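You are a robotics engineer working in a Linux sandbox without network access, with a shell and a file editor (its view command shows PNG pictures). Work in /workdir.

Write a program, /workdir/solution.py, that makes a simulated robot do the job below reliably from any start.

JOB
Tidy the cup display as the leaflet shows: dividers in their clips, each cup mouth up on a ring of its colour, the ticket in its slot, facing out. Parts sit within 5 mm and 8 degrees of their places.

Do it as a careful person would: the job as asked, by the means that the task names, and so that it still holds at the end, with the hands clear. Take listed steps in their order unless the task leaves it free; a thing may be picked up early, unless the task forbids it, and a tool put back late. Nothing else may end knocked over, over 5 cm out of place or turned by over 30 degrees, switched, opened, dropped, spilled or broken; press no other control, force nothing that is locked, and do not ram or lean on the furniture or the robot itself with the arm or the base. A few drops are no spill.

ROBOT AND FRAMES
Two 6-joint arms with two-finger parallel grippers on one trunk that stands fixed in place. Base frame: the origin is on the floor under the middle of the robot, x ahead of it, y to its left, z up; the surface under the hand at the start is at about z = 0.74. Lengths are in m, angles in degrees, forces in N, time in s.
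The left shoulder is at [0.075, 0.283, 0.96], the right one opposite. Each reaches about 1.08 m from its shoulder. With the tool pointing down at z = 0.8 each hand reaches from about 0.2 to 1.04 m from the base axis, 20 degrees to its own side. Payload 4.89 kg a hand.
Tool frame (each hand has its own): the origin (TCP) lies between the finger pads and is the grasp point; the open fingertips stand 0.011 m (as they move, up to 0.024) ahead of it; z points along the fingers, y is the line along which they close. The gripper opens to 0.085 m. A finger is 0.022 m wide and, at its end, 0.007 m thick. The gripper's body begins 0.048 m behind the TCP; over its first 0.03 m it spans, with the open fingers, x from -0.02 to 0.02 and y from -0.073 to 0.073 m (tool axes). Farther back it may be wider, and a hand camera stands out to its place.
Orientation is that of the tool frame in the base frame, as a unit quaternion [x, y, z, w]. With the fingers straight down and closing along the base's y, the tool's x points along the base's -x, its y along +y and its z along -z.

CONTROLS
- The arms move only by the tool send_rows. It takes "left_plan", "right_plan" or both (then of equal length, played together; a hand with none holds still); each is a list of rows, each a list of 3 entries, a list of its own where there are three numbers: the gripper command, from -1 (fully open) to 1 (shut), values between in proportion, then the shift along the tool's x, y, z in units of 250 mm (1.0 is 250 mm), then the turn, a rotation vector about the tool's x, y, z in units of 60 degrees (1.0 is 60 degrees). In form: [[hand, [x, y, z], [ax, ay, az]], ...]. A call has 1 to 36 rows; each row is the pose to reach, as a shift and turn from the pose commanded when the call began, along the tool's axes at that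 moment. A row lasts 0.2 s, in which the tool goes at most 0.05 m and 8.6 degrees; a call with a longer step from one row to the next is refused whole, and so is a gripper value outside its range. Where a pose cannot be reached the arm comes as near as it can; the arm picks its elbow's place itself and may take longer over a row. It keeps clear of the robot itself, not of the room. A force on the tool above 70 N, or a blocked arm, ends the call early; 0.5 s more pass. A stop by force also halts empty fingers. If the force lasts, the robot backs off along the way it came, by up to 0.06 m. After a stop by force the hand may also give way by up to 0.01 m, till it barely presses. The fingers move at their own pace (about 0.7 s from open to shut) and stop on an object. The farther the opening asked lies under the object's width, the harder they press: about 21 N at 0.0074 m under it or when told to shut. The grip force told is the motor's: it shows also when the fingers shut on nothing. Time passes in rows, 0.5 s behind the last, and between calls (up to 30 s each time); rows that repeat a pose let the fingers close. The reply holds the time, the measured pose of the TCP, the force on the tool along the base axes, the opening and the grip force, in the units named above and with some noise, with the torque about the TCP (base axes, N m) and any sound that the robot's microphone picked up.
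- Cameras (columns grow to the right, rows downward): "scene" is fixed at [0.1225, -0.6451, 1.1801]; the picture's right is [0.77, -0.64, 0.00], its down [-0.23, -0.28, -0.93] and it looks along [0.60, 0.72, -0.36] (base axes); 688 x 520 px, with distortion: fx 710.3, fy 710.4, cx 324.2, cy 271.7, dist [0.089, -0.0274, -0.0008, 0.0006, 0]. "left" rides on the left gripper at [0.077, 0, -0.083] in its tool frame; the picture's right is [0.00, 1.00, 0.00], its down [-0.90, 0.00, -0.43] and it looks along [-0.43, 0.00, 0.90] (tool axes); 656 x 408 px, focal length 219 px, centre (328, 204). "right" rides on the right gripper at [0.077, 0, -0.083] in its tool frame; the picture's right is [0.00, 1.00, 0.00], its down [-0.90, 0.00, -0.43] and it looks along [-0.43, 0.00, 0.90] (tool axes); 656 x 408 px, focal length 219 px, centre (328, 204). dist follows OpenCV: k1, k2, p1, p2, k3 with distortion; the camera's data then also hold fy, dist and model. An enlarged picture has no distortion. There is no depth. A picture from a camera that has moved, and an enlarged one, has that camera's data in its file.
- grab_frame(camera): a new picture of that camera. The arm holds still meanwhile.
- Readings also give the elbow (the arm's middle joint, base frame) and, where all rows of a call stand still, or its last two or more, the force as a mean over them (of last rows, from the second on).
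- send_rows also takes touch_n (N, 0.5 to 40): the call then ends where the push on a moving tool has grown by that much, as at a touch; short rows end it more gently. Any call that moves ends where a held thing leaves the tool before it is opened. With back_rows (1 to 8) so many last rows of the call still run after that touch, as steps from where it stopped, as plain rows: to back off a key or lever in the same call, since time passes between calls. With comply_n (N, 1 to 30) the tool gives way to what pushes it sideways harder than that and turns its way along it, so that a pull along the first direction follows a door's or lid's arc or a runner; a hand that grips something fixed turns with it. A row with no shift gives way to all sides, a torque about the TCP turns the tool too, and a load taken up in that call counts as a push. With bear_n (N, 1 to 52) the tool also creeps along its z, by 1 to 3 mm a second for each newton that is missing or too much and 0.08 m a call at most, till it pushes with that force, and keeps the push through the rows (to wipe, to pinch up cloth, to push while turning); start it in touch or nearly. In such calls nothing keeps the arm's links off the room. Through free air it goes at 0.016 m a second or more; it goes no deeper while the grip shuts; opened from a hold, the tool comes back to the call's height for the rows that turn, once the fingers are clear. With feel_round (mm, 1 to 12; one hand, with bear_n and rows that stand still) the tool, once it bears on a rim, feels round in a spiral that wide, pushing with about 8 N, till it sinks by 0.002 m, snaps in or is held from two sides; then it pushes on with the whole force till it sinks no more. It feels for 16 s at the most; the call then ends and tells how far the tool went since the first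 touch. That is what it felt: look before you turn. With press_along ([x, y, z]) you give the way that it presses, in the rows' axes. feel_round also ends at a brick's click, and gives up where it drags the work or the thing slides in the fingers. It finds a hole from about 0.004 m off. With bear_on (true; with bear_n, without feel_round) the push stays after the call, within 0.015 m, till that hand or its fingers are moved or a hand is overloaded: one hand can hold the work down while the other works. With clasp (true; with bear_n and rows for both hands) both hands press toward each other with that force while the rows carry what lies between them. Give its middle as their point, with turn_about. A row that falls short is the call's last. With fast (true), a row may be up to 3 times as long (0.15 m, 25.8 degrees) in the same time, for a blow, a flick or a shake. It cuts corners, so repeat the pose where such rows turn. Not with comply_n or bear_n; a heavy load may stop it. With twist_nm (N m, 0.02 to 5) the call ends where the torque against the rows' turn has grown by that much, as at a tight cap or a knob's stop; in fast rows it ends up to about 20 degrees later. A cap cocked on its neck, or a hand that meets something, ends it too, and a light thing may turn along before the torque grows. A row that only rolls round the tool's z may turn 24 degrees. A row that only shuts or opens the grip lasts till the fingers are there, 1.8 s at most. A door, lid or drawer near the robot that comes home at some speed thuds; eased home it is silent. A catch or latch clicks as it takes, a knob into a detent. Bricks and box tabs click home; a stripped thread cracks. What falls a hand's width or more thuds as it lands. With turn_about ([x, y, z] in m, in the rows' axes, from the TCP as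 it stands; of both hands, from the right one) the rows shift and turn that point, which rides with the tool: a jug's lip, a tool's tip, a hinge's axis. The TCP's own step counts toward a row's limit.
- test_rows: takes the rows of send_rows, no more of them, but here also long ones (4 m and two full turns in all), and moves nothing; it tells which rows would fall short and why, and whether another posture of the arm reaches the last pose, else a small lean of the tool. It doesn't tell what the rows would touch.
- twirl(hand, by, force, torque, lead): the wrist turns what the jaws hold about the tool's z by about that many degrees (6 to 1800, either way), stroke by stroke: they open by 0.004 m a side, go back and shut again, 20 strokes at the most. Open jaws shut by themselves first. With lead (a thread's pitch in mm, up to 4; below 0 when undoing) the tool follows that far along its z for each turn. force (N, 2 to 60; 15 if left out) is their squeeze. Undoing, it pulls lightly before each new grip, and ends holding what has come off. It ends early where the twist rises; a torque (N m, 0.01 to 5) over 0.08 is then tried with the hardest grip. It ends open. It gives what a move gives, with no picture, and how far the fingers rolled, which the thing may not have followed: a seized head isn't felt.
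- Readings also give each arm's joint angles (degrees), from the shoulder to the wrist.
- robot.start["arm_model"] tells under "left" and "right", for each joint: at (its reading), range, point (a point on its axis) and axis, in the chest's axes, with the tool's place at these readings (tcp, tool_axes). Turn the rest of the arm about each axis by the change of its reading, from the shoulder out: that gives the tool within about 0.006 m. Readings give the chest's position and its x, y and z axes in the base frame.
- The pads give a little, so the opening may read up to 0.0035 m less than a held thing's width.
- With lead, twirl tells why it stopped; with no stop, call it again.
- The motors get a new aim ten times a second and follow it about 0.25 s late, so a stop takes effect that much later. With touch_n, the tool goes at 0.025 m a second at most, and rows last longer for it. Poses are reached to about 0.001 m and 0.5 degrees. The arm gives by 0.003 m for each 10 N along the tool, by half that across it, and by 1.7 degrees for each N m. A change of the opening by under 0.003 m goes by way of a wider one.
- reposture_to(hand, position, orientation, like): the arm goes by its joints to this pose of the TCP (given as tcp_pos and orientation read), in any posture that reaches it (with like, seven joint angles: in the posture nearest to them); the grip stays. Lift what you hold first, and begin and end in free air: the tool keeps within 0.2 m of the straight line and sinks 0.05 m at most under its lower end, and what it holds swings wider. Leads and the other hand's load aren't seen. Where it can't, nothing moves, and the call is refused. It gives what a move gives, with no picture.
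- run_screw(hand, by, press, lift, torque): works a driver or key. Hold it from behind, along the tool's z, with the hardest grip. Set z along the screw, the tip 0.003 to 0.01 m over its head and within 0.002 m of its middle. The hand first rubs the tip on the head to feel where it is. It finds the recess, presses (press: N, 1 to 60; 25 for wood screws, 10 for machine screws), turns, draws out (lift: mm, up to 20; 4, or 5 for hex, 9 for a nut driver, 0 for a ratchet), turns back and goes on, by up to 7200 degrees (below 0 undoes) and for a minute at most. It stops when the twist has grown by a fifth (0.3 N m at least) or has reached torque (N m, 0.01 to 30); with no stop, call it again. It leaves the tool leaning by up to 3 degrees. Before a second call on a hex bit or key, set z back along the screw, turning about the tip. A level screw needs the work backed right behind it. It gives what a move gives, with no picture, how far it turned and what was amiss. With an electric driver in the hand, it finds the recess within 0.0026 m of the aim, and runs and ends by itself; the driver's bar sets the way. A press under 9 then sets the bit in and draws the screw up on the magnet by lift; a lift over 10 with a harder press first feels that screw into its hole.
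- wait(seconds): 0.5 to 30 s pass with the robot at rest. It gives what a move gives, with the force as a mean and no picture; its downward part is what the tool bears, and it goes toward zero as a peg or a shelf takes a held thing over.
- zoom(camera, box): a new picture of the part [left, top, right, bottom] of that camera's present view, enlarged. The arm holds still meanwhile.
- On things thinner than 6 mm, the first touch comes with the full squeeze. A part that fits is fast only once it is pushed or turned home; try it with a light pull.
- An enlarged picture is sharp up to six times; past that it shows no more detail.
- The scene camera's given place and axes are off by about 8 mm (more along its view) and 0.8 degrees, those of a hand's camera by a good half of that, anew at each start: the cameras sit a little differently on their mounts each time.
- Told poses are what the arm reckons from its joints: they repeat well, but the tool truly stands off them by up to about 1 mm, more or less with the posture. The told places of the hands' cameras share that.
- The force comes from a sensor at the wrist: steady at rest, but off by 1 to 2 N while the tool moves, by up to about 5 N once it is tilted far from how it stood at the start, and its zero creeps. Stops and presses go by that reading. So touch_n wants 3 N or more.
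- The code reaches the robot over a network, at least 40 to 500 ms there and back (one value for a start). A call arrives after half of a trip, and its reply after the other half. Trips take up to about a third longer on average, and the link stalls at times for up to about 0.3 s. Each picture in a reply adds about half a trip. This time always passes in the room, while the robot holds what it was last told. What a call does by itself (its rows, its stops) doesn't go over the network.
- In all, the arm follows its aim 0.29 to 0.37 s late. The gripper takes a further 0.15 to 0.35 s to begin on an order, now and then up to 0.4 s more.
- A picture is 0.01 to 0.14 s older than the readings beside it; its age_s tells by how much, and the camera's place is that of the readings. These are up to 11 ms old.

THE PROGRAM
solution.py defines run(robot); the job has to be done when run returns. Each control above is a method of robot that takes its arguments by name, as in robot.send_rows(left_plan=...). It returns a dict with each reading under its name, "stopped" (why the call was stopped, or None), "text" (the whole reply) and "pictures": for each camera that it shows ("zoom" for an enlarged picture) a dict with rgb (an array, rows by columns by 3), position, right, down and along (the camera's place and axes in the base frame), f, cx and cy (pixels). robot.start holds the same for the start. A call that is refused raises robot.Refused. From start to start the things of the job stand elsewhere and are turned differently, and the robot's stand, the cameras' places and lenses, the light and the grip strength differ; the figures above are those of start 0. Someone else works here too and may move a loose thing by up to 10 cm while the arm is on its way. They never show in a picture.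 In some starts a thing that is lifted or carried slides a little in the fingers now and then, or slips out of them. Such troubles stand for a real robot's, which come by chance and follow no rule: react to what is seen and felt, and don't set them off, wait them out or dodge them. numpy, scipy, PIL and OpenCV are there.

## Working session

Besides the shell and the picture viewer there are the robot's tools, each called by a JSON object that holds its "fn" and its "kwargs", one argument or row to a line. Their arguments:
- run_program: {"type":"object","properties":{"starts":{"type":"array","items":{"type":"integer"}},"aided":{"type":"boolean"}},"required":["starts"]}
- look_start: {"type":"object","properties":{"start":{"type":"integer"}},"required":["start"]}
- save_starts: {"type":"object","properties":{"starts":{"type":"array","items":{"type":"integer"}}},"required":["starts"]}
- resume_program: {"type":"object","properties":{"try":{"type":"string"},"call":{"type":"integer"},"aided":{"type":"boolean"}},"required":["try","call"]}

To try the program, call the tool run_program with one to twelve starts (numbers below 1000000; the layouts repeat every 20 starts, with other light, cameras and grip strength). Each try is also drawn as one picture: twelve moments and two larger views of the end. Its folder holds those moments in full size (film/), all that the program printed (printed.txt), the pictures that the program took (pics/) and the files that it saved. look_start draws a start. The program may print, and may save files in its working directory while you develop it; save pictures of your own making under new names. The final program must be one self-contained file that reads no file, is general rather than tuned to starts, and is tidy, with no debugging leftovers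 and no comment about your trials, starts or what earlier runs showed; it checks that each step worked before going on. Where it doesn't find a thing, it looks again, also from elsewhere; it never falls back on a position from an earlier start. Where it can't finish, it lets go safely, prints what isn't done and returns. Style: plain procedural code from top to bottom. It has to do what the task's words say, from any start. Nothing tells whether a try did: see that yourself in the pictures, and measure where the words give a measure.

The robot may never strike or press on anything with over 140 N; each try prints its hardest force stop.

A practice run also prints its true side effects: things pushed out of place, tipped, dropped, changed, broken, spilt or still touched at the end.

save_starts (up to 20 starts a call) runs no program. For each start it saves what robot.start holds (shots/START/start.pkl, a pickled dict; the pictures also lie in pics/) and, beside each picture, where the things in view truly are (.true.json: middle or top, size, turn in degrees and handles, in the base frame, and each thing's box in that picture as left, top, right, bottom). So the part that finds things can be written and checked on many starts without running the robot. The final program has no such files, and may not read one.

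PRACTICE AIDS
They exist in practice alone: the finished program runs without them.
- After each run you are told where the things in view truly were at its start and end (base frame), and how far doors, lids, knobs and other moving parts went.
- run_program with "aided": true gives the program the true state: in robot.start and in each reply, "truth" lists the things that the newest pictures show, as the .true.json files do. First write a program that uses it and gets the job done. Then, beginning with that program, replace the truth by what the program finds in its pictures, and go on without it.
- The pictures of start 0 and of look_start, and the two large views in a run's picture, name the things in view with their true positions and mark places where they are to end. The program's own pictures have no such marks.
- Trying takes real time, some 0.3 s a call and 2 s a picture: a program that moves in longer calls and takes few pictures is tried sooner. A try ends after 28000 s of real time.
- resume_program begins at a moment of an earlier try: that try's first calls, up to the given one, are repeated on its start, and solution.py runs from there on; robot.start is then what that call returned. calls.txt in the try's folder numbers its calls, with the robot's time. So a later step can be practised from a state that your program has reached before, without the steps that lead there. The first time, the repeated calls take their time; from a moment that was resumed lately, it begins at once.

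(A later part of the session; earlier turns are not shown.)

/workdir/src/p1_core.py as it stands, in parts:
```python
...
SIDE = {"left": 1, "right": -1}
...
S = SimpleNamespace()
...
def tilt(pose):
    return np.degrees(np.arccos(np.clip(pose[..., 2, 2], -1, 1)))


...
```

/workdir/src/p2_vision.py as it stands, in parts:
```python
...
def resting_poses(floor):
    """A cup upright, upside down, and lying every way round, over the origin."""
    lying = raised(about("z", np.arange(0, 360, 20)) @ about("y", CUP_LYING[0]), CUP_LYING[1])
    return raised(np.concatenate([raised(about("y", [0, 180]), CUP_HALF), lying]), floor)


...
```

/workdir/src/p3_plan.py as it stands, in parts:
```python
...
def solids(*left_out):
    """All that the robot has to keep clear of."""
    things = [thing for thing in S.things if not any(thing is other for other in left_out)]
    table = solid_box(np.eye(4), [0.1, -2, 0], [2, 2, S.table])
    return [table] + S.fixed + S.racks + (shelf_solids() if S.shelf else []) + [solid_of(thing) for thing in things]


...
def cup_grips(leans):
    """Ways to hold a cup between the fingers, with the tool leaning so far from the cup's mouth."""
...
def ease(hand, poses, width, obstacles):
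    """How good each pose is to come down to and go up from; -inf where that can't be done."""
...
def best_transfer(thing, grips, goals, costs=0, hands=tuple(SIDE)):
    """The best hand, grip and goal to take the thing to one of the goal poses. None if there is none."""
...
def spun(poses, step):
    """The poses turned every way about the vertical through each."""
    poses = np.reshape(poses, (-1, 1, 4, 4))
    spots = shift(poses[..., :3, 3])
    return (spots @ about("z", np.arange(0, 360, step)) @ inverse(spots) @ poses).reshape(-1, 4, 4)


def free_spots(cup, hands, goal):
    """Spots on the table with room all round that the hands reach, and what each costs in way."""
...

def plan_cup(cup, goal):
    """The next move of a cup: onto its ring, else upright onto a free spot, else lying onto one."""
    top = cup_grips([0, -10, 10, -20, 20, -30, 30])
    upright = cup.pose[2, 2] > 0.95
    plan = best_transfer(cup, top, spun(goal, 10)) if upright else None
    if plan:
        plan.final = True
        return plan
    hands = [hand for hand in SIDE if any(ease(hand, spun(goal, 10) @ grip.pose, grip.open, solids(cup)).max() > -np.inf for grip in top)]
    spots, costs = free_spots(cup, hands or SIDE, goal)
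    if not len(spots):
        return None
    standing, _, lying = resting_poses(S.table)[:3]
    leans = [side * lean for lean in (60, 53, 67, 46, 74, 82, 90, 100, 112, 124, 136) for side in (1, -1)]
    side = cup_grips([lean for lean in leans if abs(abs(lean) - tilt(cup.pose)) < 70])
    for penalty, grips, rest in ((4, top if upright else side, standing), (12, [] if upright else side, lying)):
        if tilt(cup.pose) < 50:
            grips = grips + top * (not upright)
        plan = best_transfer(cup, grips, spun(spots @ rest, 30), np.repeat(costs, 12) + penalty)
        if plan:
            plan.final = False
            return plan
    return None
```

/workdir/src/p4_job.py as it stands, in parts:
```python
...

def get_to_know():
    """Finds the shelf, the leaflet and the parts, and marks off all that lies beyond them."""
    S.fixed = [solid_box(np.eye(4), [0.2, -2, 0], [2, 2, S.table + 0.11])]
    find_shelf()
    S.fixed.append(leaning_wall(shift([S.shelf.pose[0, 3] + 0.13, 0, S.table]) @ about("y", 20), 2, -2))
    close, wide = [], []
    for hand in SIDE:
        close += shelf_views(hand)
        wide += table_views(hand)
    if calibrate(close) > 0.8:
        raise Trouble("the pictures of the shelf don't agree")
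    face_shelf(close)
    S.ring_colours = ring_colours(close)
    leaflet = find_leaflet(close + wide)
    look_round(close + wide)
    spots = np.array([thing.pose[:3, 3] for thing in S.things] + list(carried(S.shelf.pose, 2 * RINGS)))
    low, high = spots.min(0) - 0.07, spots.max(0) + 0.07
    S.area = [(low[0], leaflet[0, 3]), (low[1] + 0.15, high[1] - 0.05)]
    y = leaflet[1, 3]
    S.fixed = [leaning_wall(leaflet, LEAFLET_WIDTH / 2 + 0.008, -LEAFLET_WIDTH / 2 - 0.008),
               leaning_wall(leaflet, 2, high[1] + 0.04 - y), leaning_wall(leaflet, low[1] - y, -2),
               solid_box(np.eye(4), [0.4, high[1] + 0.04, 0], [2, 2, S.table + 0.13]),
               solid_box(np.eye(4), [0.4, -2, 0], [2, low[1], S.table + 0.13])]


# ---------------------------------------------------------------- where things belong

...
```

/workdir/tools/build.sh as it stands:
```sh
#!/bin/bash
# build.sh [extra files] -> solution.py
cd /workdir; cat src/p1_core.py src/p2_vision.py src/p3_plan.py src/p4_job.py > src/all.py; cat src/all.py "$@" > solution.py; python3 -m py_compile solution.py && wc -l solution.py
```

```bash
cd /workdir; python3 - <<'E'
s=open('src/p3_plan.py').read()
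a=s.index("def plan_cup")
s=s[:a]+'''def ease_of_any(hands, goals, grips, cup):
    obstacles = solids(cup)
    return np.max([ease(hand, goals @ grip.pose, grip.open, obstacles) for hand, grip in product(hands, grips)], axis=0)


def plan_cup(cup, goal):
    """The next move of a cup: onto its ring, else upright onto a free spot, else lying onto one."""
    top = cup_grips([0, -10, 10, -20, 20, -30, 30])
    upright = cup.pose[2, 2] > 0.95
    plan = best_transfer(cup, top, spun(goal, 10)) if upright else None
    if plan:
        plan.final = True
        return plan
    hands = [hand for hand in SIDE if ease_of_any([hand], spun(goal, 10), top, cup).max() > -np.inf]
    spots, costs = free_spots(cup, hands, goal)
    if not len(spots):
        return None
    standing, _, lying = (spun(spots @ rest, 30) for rest in resting_poses(S.table)[:3])
    costs = np.repeat(costs, 12)
    leans = [lean for lean in (60, 53, 67, 46, 74, 82, 90, 100, 112, 124, 136) if abs(lean - tilt(cup.pose)) < 65]
    grips = cup_grips(leans + [-lean for lean in leans]) * (not upright) + top * int(tilt(cup.pose) < 50)
    plan = best_transfer(cup, grips, standing, costs + 4)
    if not plan and not upright:
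        plan = best_transfer(cup, grips, lying, costs + 12 - ease_of_any(SIDE, lying, cup_grips([46, -46]), cup))
    if plan:
        plan.final = False
    return plan
'''
open('src/p3_plan.py','w').write(s)
s=open('src/p4_job.py').read()
a=s.index("    spots = np.array([thing.pose[:3, 3] for thing in S.things] + list");b=s.index("# ---------------------------------------------------------------- where things belong")
body=s[a:b]
s=s[:a]+"    mark_off(leaflet)\n\n\n"+s[b:]
body=body.replace("S.area = [(low[0], leaflet[0, 3])","S.area = [(max(low[0] - 0.05, 0.33), leaflet[0, 3])")
s=s.replace("def get_to_know():",'def mark_off(leaflet):\n    """Bounds the work by the leaflet and by the parts; whatever lies to either side is to be passed over."""\n'+body+"def get_to_know():").replace("Finds the shelf, the leaflet and the parts, and marks off all that lies beyond them.","Finds the shelf, sets the cameras true by it, and finds the leaflet and the parts.")
open('src/p4_job.py','w').write(s)
s=open('dev/t_plan.py').read()
a=s.index("    spots = np.array");b=s.index("out=[]")
open('dev/t_plan.py','w').write(s[:a]+"    mark_off(leaflet)\n"+s[b:])
E
tools/build.sh; cd dev; (OMP_NUM_THREADS=1 python3 t_plan.py 0 1 2 3 4 5 6 7 8 9 > /tmp/o1 2>&1 & OMP_NUM_THREADS=1 python3 t_plan.py 10 11 12 13 14 15 16 17 18 19 > /tmp/o2 2>&1; wait); cat /tmp/o1 /tmp/o2 | sed -E 's/ [gbo][LR]\^[0-9]+\([0-9]{2},[0-9]+\)//g' | cut -c1-260
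```

```text
1395 solution.py
0 12 dR^0(11,39) dR^0(30,32) gLu60(37,20) bRu60(45,49) oRu60(21,44) gLu60(27,14) bLu53(29,25) oLLIE74(14,50) oRu53(25,50) tR^0(4,3) 4s
1 12 dR^0(11,50) dR^0(30,50) gRu60(45,15) bRu53(50,30) oRu46(17,12) gLu53(18,26) bLu60(13,20) oLLIE67(19,50) oRu53(27,50) tR^0(4,3) 5s
2 12 dR^0(11,50) dR^0(30,35) gLu53(14,26) bLu53(22,21) oLLIE67(16,36) oLu46(11,13) gLu46(3,35) bRLIE100(14,46) bLu60(35,34) oRLIE60(16,50) oLu53(43,50) tR^0(4,3) 6s
3 12 dR^0(11,40) dR^0(30,35) gLu53(35,23) bLu60(12,29) oLu60(13,36) gRu67(5,13) bLu60(43,31) oRLIE60(20,41) oLu53(38,50) tR^0(4,3) 4s
4 12 dR^0(11,50) dR^0(30,50) gLu53(9,25) bLLIE67(21,33) bLu60(28,15) oLu67(9,32) bLLIE100(11,50) bLu60(37,21) oRLIE67(19,41) oRu53(36,50) no way was found to bring a green cup to its place 6s
5 12 dL^0(11,48) dR^0(30,50) gLu60(30,35) bLu53(45,21) oRu53(18,12) gLu60(50,14) oLu67(6,29) no way was found to bring a blue cup to its place 4s
6 12 dR^0(11,36) dR^0(30,50) gLu53(19,23) bRu60(42,37) oRu53(8,50) gRLIE112(9,39) gLu60(50,17) bLLIE67(22,50) bLu60(47,26) oLLIE74(15,41) oLu46(19,21) tR^0(4,3) 5s
7 12 dR^0(11,50) dR^0(23,50) gLu67(12,13) bLu60(21,39) oLu46(21,36) gLu60(30,19) bLu53(5,23) oRLIE60(12,27) oLu53(24,18) tL^0(4,3) 4s
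8 12 dL^0(11,50) dR^0(30,50) gLu53(15,10) bLu67(15,32) oLu60(12,17) bLu67(2,22) oLu67(4,33) no way was found to bring a green cup to its place 4s
9 12 dR^0(11,39) dR^0(30,36) gLu53(28,21) bLu60(12,14) oLu67(11,31) gRu67(12,13) bLu53(14,50) oRLIE60(13,50) oLu53(49,50) tR^0(4,3) 5s
10 12 dR^0(11,47) dR^0(30,32) gRu60(50,17) bLu60(12,41) oLLIE67(20,42) oLu46(16,27) gLu53(16,29) bLu53(7,21) no way was found to bring a orange cup to its place 4s
11 12 dR^0(11,50) dR^0(30,38) gRu60(15,25) bLu60(18,29) oRu53(6,50) gLu53(24,30) bLu60(50,28) oLLIE74(17,40) oLu46(16,26) tR^0(4,3) 4s
12 12 dR^0(11,50) dR^0(30,50) gRu60(50,27) bLu60(50,13) oRu53(13,50) gLu60(29,13) bLu53(33,34) oLLIE74(23,40) oLu46(19,36) tR^0(4,3) 4s
13 12 dR^0(11,50) dR^0(31,50) gRu60(30,16) bLu60(50,25) oRu53(9,12) gLu60(24,24) bLLIE67(18,50) bLu53(49,24) oLu53(8,31) tR^0(4,3) 4s
14 12 dR^0(11,46) dR^0(30,50) gRu60(48,20) bLu60(31,22) oRu53(13,32) gLu60(32,19) bLu53(13,20) oLLIE90(12,50) oLu60(39,31) tR^0(4,3) 4s
15 12 dR^0(11,50) dR^0(36,50) gLu46(18,16) bLu60(14,14) oLu60(31,16) gRu67(9,13) bLu60(50,35) oRLIE67(25,45) oRu60(41,20) tR^0(4,3) 4s
16 12 dR^0(11,50) dR^0(30,50) gRu60(16,21) bLu67(12,17) oRLIE60(16,35) oRu60(35,50) gLu53(11,25) bLu53(18,24) oLLIE74(17,50) oLu46(12,30) tR^0(4,3) 5s
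17 12 dR^0(11,50) dR^0(30,30) gRu60(30,31) bLu60(34,27) oLu60(17,28) gLu60(31,26) bLu60(50,50) oRu53(10,22) tR^0(4,3) 4s
18 12 dR^10(10,50) dR^0(30,50) gRu60(50,21) bLu60(43,36) oLLIE74(19,50) oLu60(36,21) gLu53(37,14) bLu53(49,15) oRLIE74(5,50) oLu60(48,50) tR^0(4,3) 5s
19 12 dR^0(11,49) dR^0(30,50) gRu60(12,20) bLu60(46,22) oLu46(12,30) gLu60(32,23) bLu53(22,20) oRLIE67(24,38) oRu53(31,18) tR^0(4,3) 5s
```

```bash
cd /workdir; ls; ls dev src tools runs | head -100; cat tools/build.sh; cat src/p1_core.py
```

```text
__pycache__
dev
pics
runs
shots
solution.py
src
start0
tools
view
dev:
cal0.npy
cal0.py
cal1.py
cal2.py
cal_left0.npy
cal_left1.npy
cal_right0.npy
cal_right1.npy
cupdim.py
dev
lib0.py
mount.py
off.py
outline.py
rect.py
run_survey.py
runs
t_find.py
t_holder.py
t_plan.py
t_ring.py
t_shelf.py
wrap.py

runs:
002_start1
003_start0
004_start0
005_start0
006_start0
007_start18
007_start7
008_start1
008_start10
008_start13
008_start16
008_start18
008_start19
008_start4
008_start5

src:
all.py
p1_core.py
p2_vision.py
p3_plan.py
p4_job.py

tools:
build.sh
mont.py
summ.py
#!/bin/bash
# build.sh [extra files] -> solution.py
cd /workdir; cat src/p1_core.py src/p2_vision.py src/p3_plan.py src/p4_job.py > src/all.py; cat src/all.py "$@" > solution.py; python3 -m py_compile solution.py && wc -l solution.py
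"""Tidies the cup display: dividers into their clips, cups onto their rings, ticket into its slot.

Everything is found with the hands' cameras. Poses are 4 x 4 matrices, lengths are in m and
angles in degrees.
"""
from itertools import product
from types import SimpleNamespace

import cv2
import numpy as np
from scipy import ndimage
from scipy.optimize import least_squares, minimize
from scipy.spatial.transform import Rotation

# The robot.
SIDE = {"left": 1, "right": -1}
OTHER = {"left": "right", "right": "left"}
ARM_BASE = np.array([0.06, 0.42, 0.96])
UPPER_ARM, FOREARM, WRIST_ASIDE, WRIST_AHEAD, HAND_LENGTH = 0.425, 0.392, 0.134, 0.1, 0.242
JOINT_RANGE = np.array([[-100, 100], [-70, 100], [14, 155], [-40, 220], [22, 158], [-168, 168]])
TRUNK_FRONT = 0.23
OPEN = 0.085
CAMERA = np.array([[0, -0.9026, -0.4305, 0.077], [1, 0, 0, 0], [0, -0.4305, 0.9026, -0.083], [0, 0, 0, 1]])

# The shelf, from its middle ring: x toward its back wall, y to the left, z up from its floor.
FLOOR = 0.012
RINGS = np.array([[x, y, 0] for x in (0.067, 0, -0.067) for y in (0.067, -0.067, 0)])
RING_RADII = (0.0216, 0.0250)
CLIP_Y = 0.1105
SLOT_X, SLOT_DEPTH = -0.122, 0.010
SHELF_PARTS = [([-0.131, -0.125, -FLOOR], [0.1115, 0.125, 0]),
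               ([-0.112, -0.125, 0], [-0.107, 0.125, 0.018]),
               ([0.1065, -0.125, 0], [0.1115, 0.125, 0.040]),
               ([-0.129, -0.038, 0], [-0.116, 0.038, 0.010])]

# The parts, from their middles. A cup's z points to its mouth, a plate's y across its faces.
CUP_HALF, CUP_FOOT, CUP_RIM, CUP_SLOPE = 0.0315, 0.0208, 0.0285, 5.7
CUP_PRINT = (-0.025, 0.029)
CUP_LYING = (83, 0.025)
PLATE_HALF = {"divider": np.array([0.105, 0.0015, 0.045]), "ticket": np.array([0.035, 0.002, 0.021])}
RACK_FLOOR = 0.006
LEAFLET_WIDTH, LEAFLET_LENGTH = 0.42, 0.31
HUES = {"red": (0, 15), "orange": (27, 12), "green": (130, 40), "blue": (220, 28)}
CUP_COLOURS = ("green", "orange", "blue")

UP = np.array([0, 0, 1.0])
TOOL_DOWN = np.diag([-1.0, 1, -1, 1])

S = SimpleNamespace()


class Trouble(Exception):
    """A step did not go as planned."""


# ---------------------------------------------------------------- poses

def shift(offset):
    offset = np.asarray(offset, float)
    pose = np.tile(np.eye(4), offset.shape[:-1] + (1, 1))
    pose[..., :3, 3] = offset
    return pose


def turn(vector):
    vector = np.asarray(vector, float)
    pose = np.tile(np.eye(4), vector.shape[:-1] + (1, 1))
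    matrices = Rotation.from_rotvec(vector.reshape(-1, 3), degrees=True).as_matrix()
    pose[..., :3, :3] = matrices.reshape(vector.shape + (3,))
    return pose


def about(axis, angle):
    return turn(np.multiply.outer(angle, np.eye(3)["xyz".index(axis)]))


def raised(pose, height):
    return shift(np.multiply.outer(height, UP)) @ pose


def inverse(pose):
    return np.linalg.inv(pose)


def rotation_of(pose):
    return Rotation.from_matrix(pose[..., :3, :3]).as_rotvec(degrees=True)


def carried(pose, points):
    return points @ np.swapaxes(pose[..., :3, :3], -1, -2) + pose[..., None, :3, 3]


def length(vectors):
    return np.sqrt((np.asarray(vectors) ** 2).sum(-1))


def unit(vectors):
    return vectors / (length(vectors)[..., None] + 1e-12)


def heading(vectors):
    return np.degrees(np.arctan2(vectors[..., 1], vectors[..., 0]))


def toward(angle):
    angle = np.radians(angle)
    return np.stack([np.cos(angle), np.sin(angle), np.zeros_like(angle)], -1)


def tilt(pose):
    return np.degrees(np.arccos(np.clip(pose[..., 2, 2], -1, 1)))


def wrapped(angle):
    return (angle + 180) % 360 - 180


def grid(*axes):
    return np.stack(np.meshgrid(*axes, indexing="ij"), -1).astype(float)


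def tool_pose(values):
    """A tool pose from x, y, z, its lean about the base's x and y, and its spin."""
    values = np.asarray(values, float)
    return shift(values[..., :3]) @ turn(values[..., 3:] * [1, 1, 0]) @ about("z", values[..., 5]) @ TOOL_DOWN


def tool_values(pose):
    upright = pose @ TOOL_DOWN
    lean = unit(np.cross(UP, upright[:3, 2])) * tilt(upright)
    return np.r_[pose[:3, 3], lean[:2], heading((turn(-lean) @ upright)[:3, 0])]


# ---------------------------------------------------------------- the arms and the room they need

def posture(hand, poses):
    """The six joint angles and the corners of the arm, from the wrist to the shoulder."""
    side = SIDE[hand]
    base = ARM_BASE * [1, side, 1]
    tool_x, tool_z = poses[..., :3, 0], poses[..., :3, 2]
    wrist = poses[..., :3, 3] - HAND_LENGTH * tool_z
    out = np.maximum(length((wrist - base)[..., :2]), WRIST_ASIDE + 0.01)
    swing = heading(wrist - base) + side * np.degrees(np.arcsin(WRIST_ASIDE / out))
    ahead, aside = toward(swing), toward(swing + 90)
    axis = unit(np.cross(tool_z, aside))
    knuckle = wrist - WRIST_AHEAD * axis
    far, high = ((knuckle - base) * ahead).sum(-1), knuckle[..., 2] - base[2]
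    bend = np.arccos(np.clip((far ** 2 + high ** 2 - UPPER_ARM ** 2 - FOREARM ** 2) / (2 * UPPER_ARM * FOREARM), -1, 1))
    lift = np.arctan2(far, high) - np.arctan2(FOREARM * np.sin(bend), UPPER_ARM + FOREARM * np.cos(bend))
    pitch = np.arctan2(-axis[..., 2], (axis * ahead).sum(-1))
    yaw = np.arccos(np.clip((tool_z * aside).sum(-1), -1, 1))
    roll = np.arctan2((np.cross(axis, tool_x) * tool_z).sum(-1), -(tool_x * axis).sum(-1))
    angles = np.degrees(np.stack([-np.radians(swing), lift, bend, lift + bend - pitch, yaw, roll], -1))
    elbow = base + UPPER_ARM * (np.sin(lift)[..., None] * ahead + np.cos(lift)[..., None] * UP)
    inward = -side * WRIST_ASIDE * aside
    corners = [wrist, knuckle, knuckle - inward, elbow, elbow + inward, base + inward]
    return angles, np.stack(corners, -2)


def reaches(hand, poses, spare=0):
    angles, corners = posture(hand, poses)
    in_range = ((angles > JOINT_RANGE[:, 0] + spare) & (angles < JOINT_RANGE[:, 1] - spare)).all(-1)
    return in_range & (corners[..., :2, 0].min(-1) > TRUNK_FRONT)


def finger_tip(width):
    return np.sqrt(0.0575 ** 2 - (width / 2 - 0.006) ** 2) - 0.0332


def gripper_balls(width):
    """Balls (x, y, z, radius) in the tool frame that fill the gripper."""
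    half, tip = width / 2, finger_tip(width)
    knob = np.array([half + 0.026, tip - 0.051])
    elbow = np.array([np.interp(width, [0, 0.05, OPEN], [0.057, 0.064, 0.065]), -0.063 - 0.28 * width])
    pivot = np.array([half + 0.005, tip - 0.046])
    finger = [[x, half + 0.0035, tip - z, 0.0037] for x in (-0.0078, 0, 0.0078) for z in np.linspace(0.0035, 0.034, 5)]
    finger += [[x, half + 0.0085, tip - z, 0.0044] for x in (-0.0035, 0.0035) for z in np.linspace(0.011, 0.039, 4)]
    for x in (-1, 1):
        finger += [[x * 0.0075, *point, 0.0068] for point in np.linspace(knob, elbow, 4)]
        finger += [[x * 0.006, *(knob + pivot) / 2, 0.007]]
        finger += [[x * 0.0125, *point, 0.0075] for point in np.linspace(pivot, [0.012, -0.078], 4)]
    finger += [[0, 0.012, -0.068, 0.021], [0, 0.03, -0.085, 0.02]]
    body = [[0, 0, -z, 0.043] for z in np.linspace(0.125, 0.2, 4)]
    body += [[-0.04, 0, -0.095, 0.021], [-0.04, 0, -0.115, 0.021], [0.081, 0, -0.099, 0.021], [0.055, 0, -0.114, 0.016]]
    return np.vstack([finger, np.array(finger) * [1, -1, 1, 1], body])


def placed(poses, balls):
    centres = carried(poses, balls[:, :3])
    return np.concatenate([centres, np.broadcast_to(balls[:, 3:], centres.shape[:-1] + (1,))], -1)


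def arm_balls(hand, poses):
    corners = posture(hand, poses)[1]
    balls = []
    for link, shares, radius in ((0, (-0.1, 0.45), 0.06), (1, (-0.1, 0.45), 0.06), (2, np.linspace(0, 1, 8), 0.06),
                                 (4, np.linspace(0, 1, 6), 0.075)):
        start, end = corners[..., link, None, :], corners[..., link + 1, None, :]
        centres = start + np.array(shares)[:, None] * (end - start)
        balls.append(np.concatenate([centres, np.full(centres.shape[:-1] + (1,), radius)], -1))
    return np.concatenate(balls, -2)


def robot_balls(hand, poses, width):
    return np.concatenate([placed(poses, gripper_balls(width)), arm_balls(hand, poses)], -2)


def cup_radius(height):
    return CUP_FOOT + (height + CUP_HALF) * np.tan(np.radians(CUP_SLOPE))


def thing_balls(thing):
    """Balls in the thing's own frame that fill it."""
    if thing.kind == "cup":
        return np.array([[*(toward(angle) * (cup_radius(z) - 0.003) + z * UP), 0.004]
                         for z in (-0.0275, 0, 0.0275) for angle in range(0, 360, 30)])
    x, y, z = PLATE_HALF[thing.kind]
    spots = grid(np.linspace(y - x, x - y, int(x * 200)), [0], [y - z, 0, z - y]).reshape(-1, 3)
    return np.c_[spots, np.full(len(spots), y)]


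def solid_box(pose, low, high):
    low, high = np.array(low), np.array(high)
    return SimpleNamespace(pose=pose @ shift((low + high) / 2), half=(high - low) / 2, cup=False)


def solid_of(thing):
    cup = thing.kind == "cup"
    half = np.array([CUP_RIM, CUP_RIM, CUP_HALF]) if cup else PLATE_HALF[thing.kind]
    return SimpleNamespace(pose=thing.pose, half=half, cup=cup)


def distance_to(solid, points):
    local = (points - solid.pose[:3, 3]) @ solid.pose[:3, :3]
    if solid.cup:
        wall = cup_radius(np.clip(local[..., 2], -CUP_HALF, CUP_HALF)) + 0.001
        beyond = np.stack([length(local[..., :2]) - wall, abs(local[..., 2]) - CUP_HALF], -1)
    else:
        beyond = abs(local) - solid.half
    return length(np.maximum(beyond, 0)) + np.minimum(beyond.max(-1), 0)


def clearance(balls, solids, enough=0.05):
    """The least gap between each set of balls and the solids, counted up to enough."""
    flat = balls.reshape(-1, 4)
    gaps = np.full(len(flat), enough)
    bottom = flat[:, 2] - flat[:, 3]
    for solid in solids:
        extent = abs(solid.pose[:3, :3]) @ solid.half + enough
        near = np.flatnonzero(bottom < solid.pose[2, 3] + extent[2])
        for axis in (0, 1):
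            near = near[abs(flat[near, axis] - solid.pose[axis, 3]) < extent[axis] + flat[near, 3]]
        gaps[near] = np.minimum(gaps[near], distance_to(solid, flat[near, :3]) - flat[near, 3])
    return gaps.reshape(balls.shape[:-1]).min(-1)


def gap_between_arms(hand, poses):
    hull = np.array([[0, 0, -0.02, 0.06], [0, 0, -0.08, 0.075], [0.07, 0, -0.1, 0.035], [0, 0, -0.17, 0.05]])
    other = OTHER[hand]
    own = np.concatenate([placed(poses, hull), arm_balls(hand, poses)], -2)[..., None, :]
    theirs = np.concatenate([placed(tool(other), hull), arm_balls(other, tool(other))], -2)
    return (length(own[..., :3] - theirs[:, :3]) - own[..., 3] - theirs[:, 3]).min((-1, -2))


# ---------------------------------------------------------------- readings and moves

def tool(hand):
    pose = shift(S.reading[hand + "_tcp_pos"])
    pose[:3, :3] = Rotation.from_quat(S.reading[hand + "_orientation"]).as_matrix()
    return pose


def opening(hand):
    return S.reading[hand + "_gripper_width"]


def squeeze(hand):
    return S.reading[hand + "_gripper_force"]


def wrist_force(hand):
    return np.array(S.reading[hand + "_wrist_force"])


def send(hand, poses, **options):
    """One call through the poses. Returns why it was stopped, or None."""
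    steps = inverse(tool(hand)) @ np.array(poses)
    command = float(np.clip(1 - 2 * S.width[hand] / OPEN, -1, 1))
    rows = [[command, (step[:3, 3] / 0.25).tolist(), (rotation_of(step) / 60).tolist()] for step in steps]
    S.reading = S.robot.send_rows(**{hand + "_plan": rows}, **options)
    return S.reading["stopped"]


def follow(hand, path, step=0.04, **options):
    """Takes the tool in straight legs through the poses. Returns why it was stopped, or None."""
    rows = [tool(hand)]
    for goal in path:
        start = rows[-1]
        leg = inverse(start) @ goal
        count = int(max(length(leg[:3, 3]) / step, length(rotation_of(leg)) / 7.5)) + 1
        shares = np.arange(1, count + 1)[:, None] / count
        rows.extend(start @ shift(shares * leg[:3, 3]) @ turn(shares * rotation_of(leg)))
    rows = np.array(rows[1:])
    while len(rows):
        within = length(rotation_of(inverse(tool(hand)) @ rows[:34])) < 150
        count = int(np.cumprod(within).sum())
        stopped = send(hand, rows[:count], **options)
        if stopped:
            return stopped
        miss = inverse(tool(hand)) @ rows[count - 1]
        if length(miss[:3, 3]) > 0.009 or length(rotation_of(miss)) > 2:
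            return "the arm fell short"
        rows = rows[count:]
    return None


def move(hand, *path, **options):
    stopped = follow(hand, path, **options)
    if stopped:
        raise Trouble(f"a move of the {hand} hand ended early ({stopped})")


def set_fingers(hand, width):
    S.width[hand] = width
    send(hand, [tool(hand)] * 2)
```

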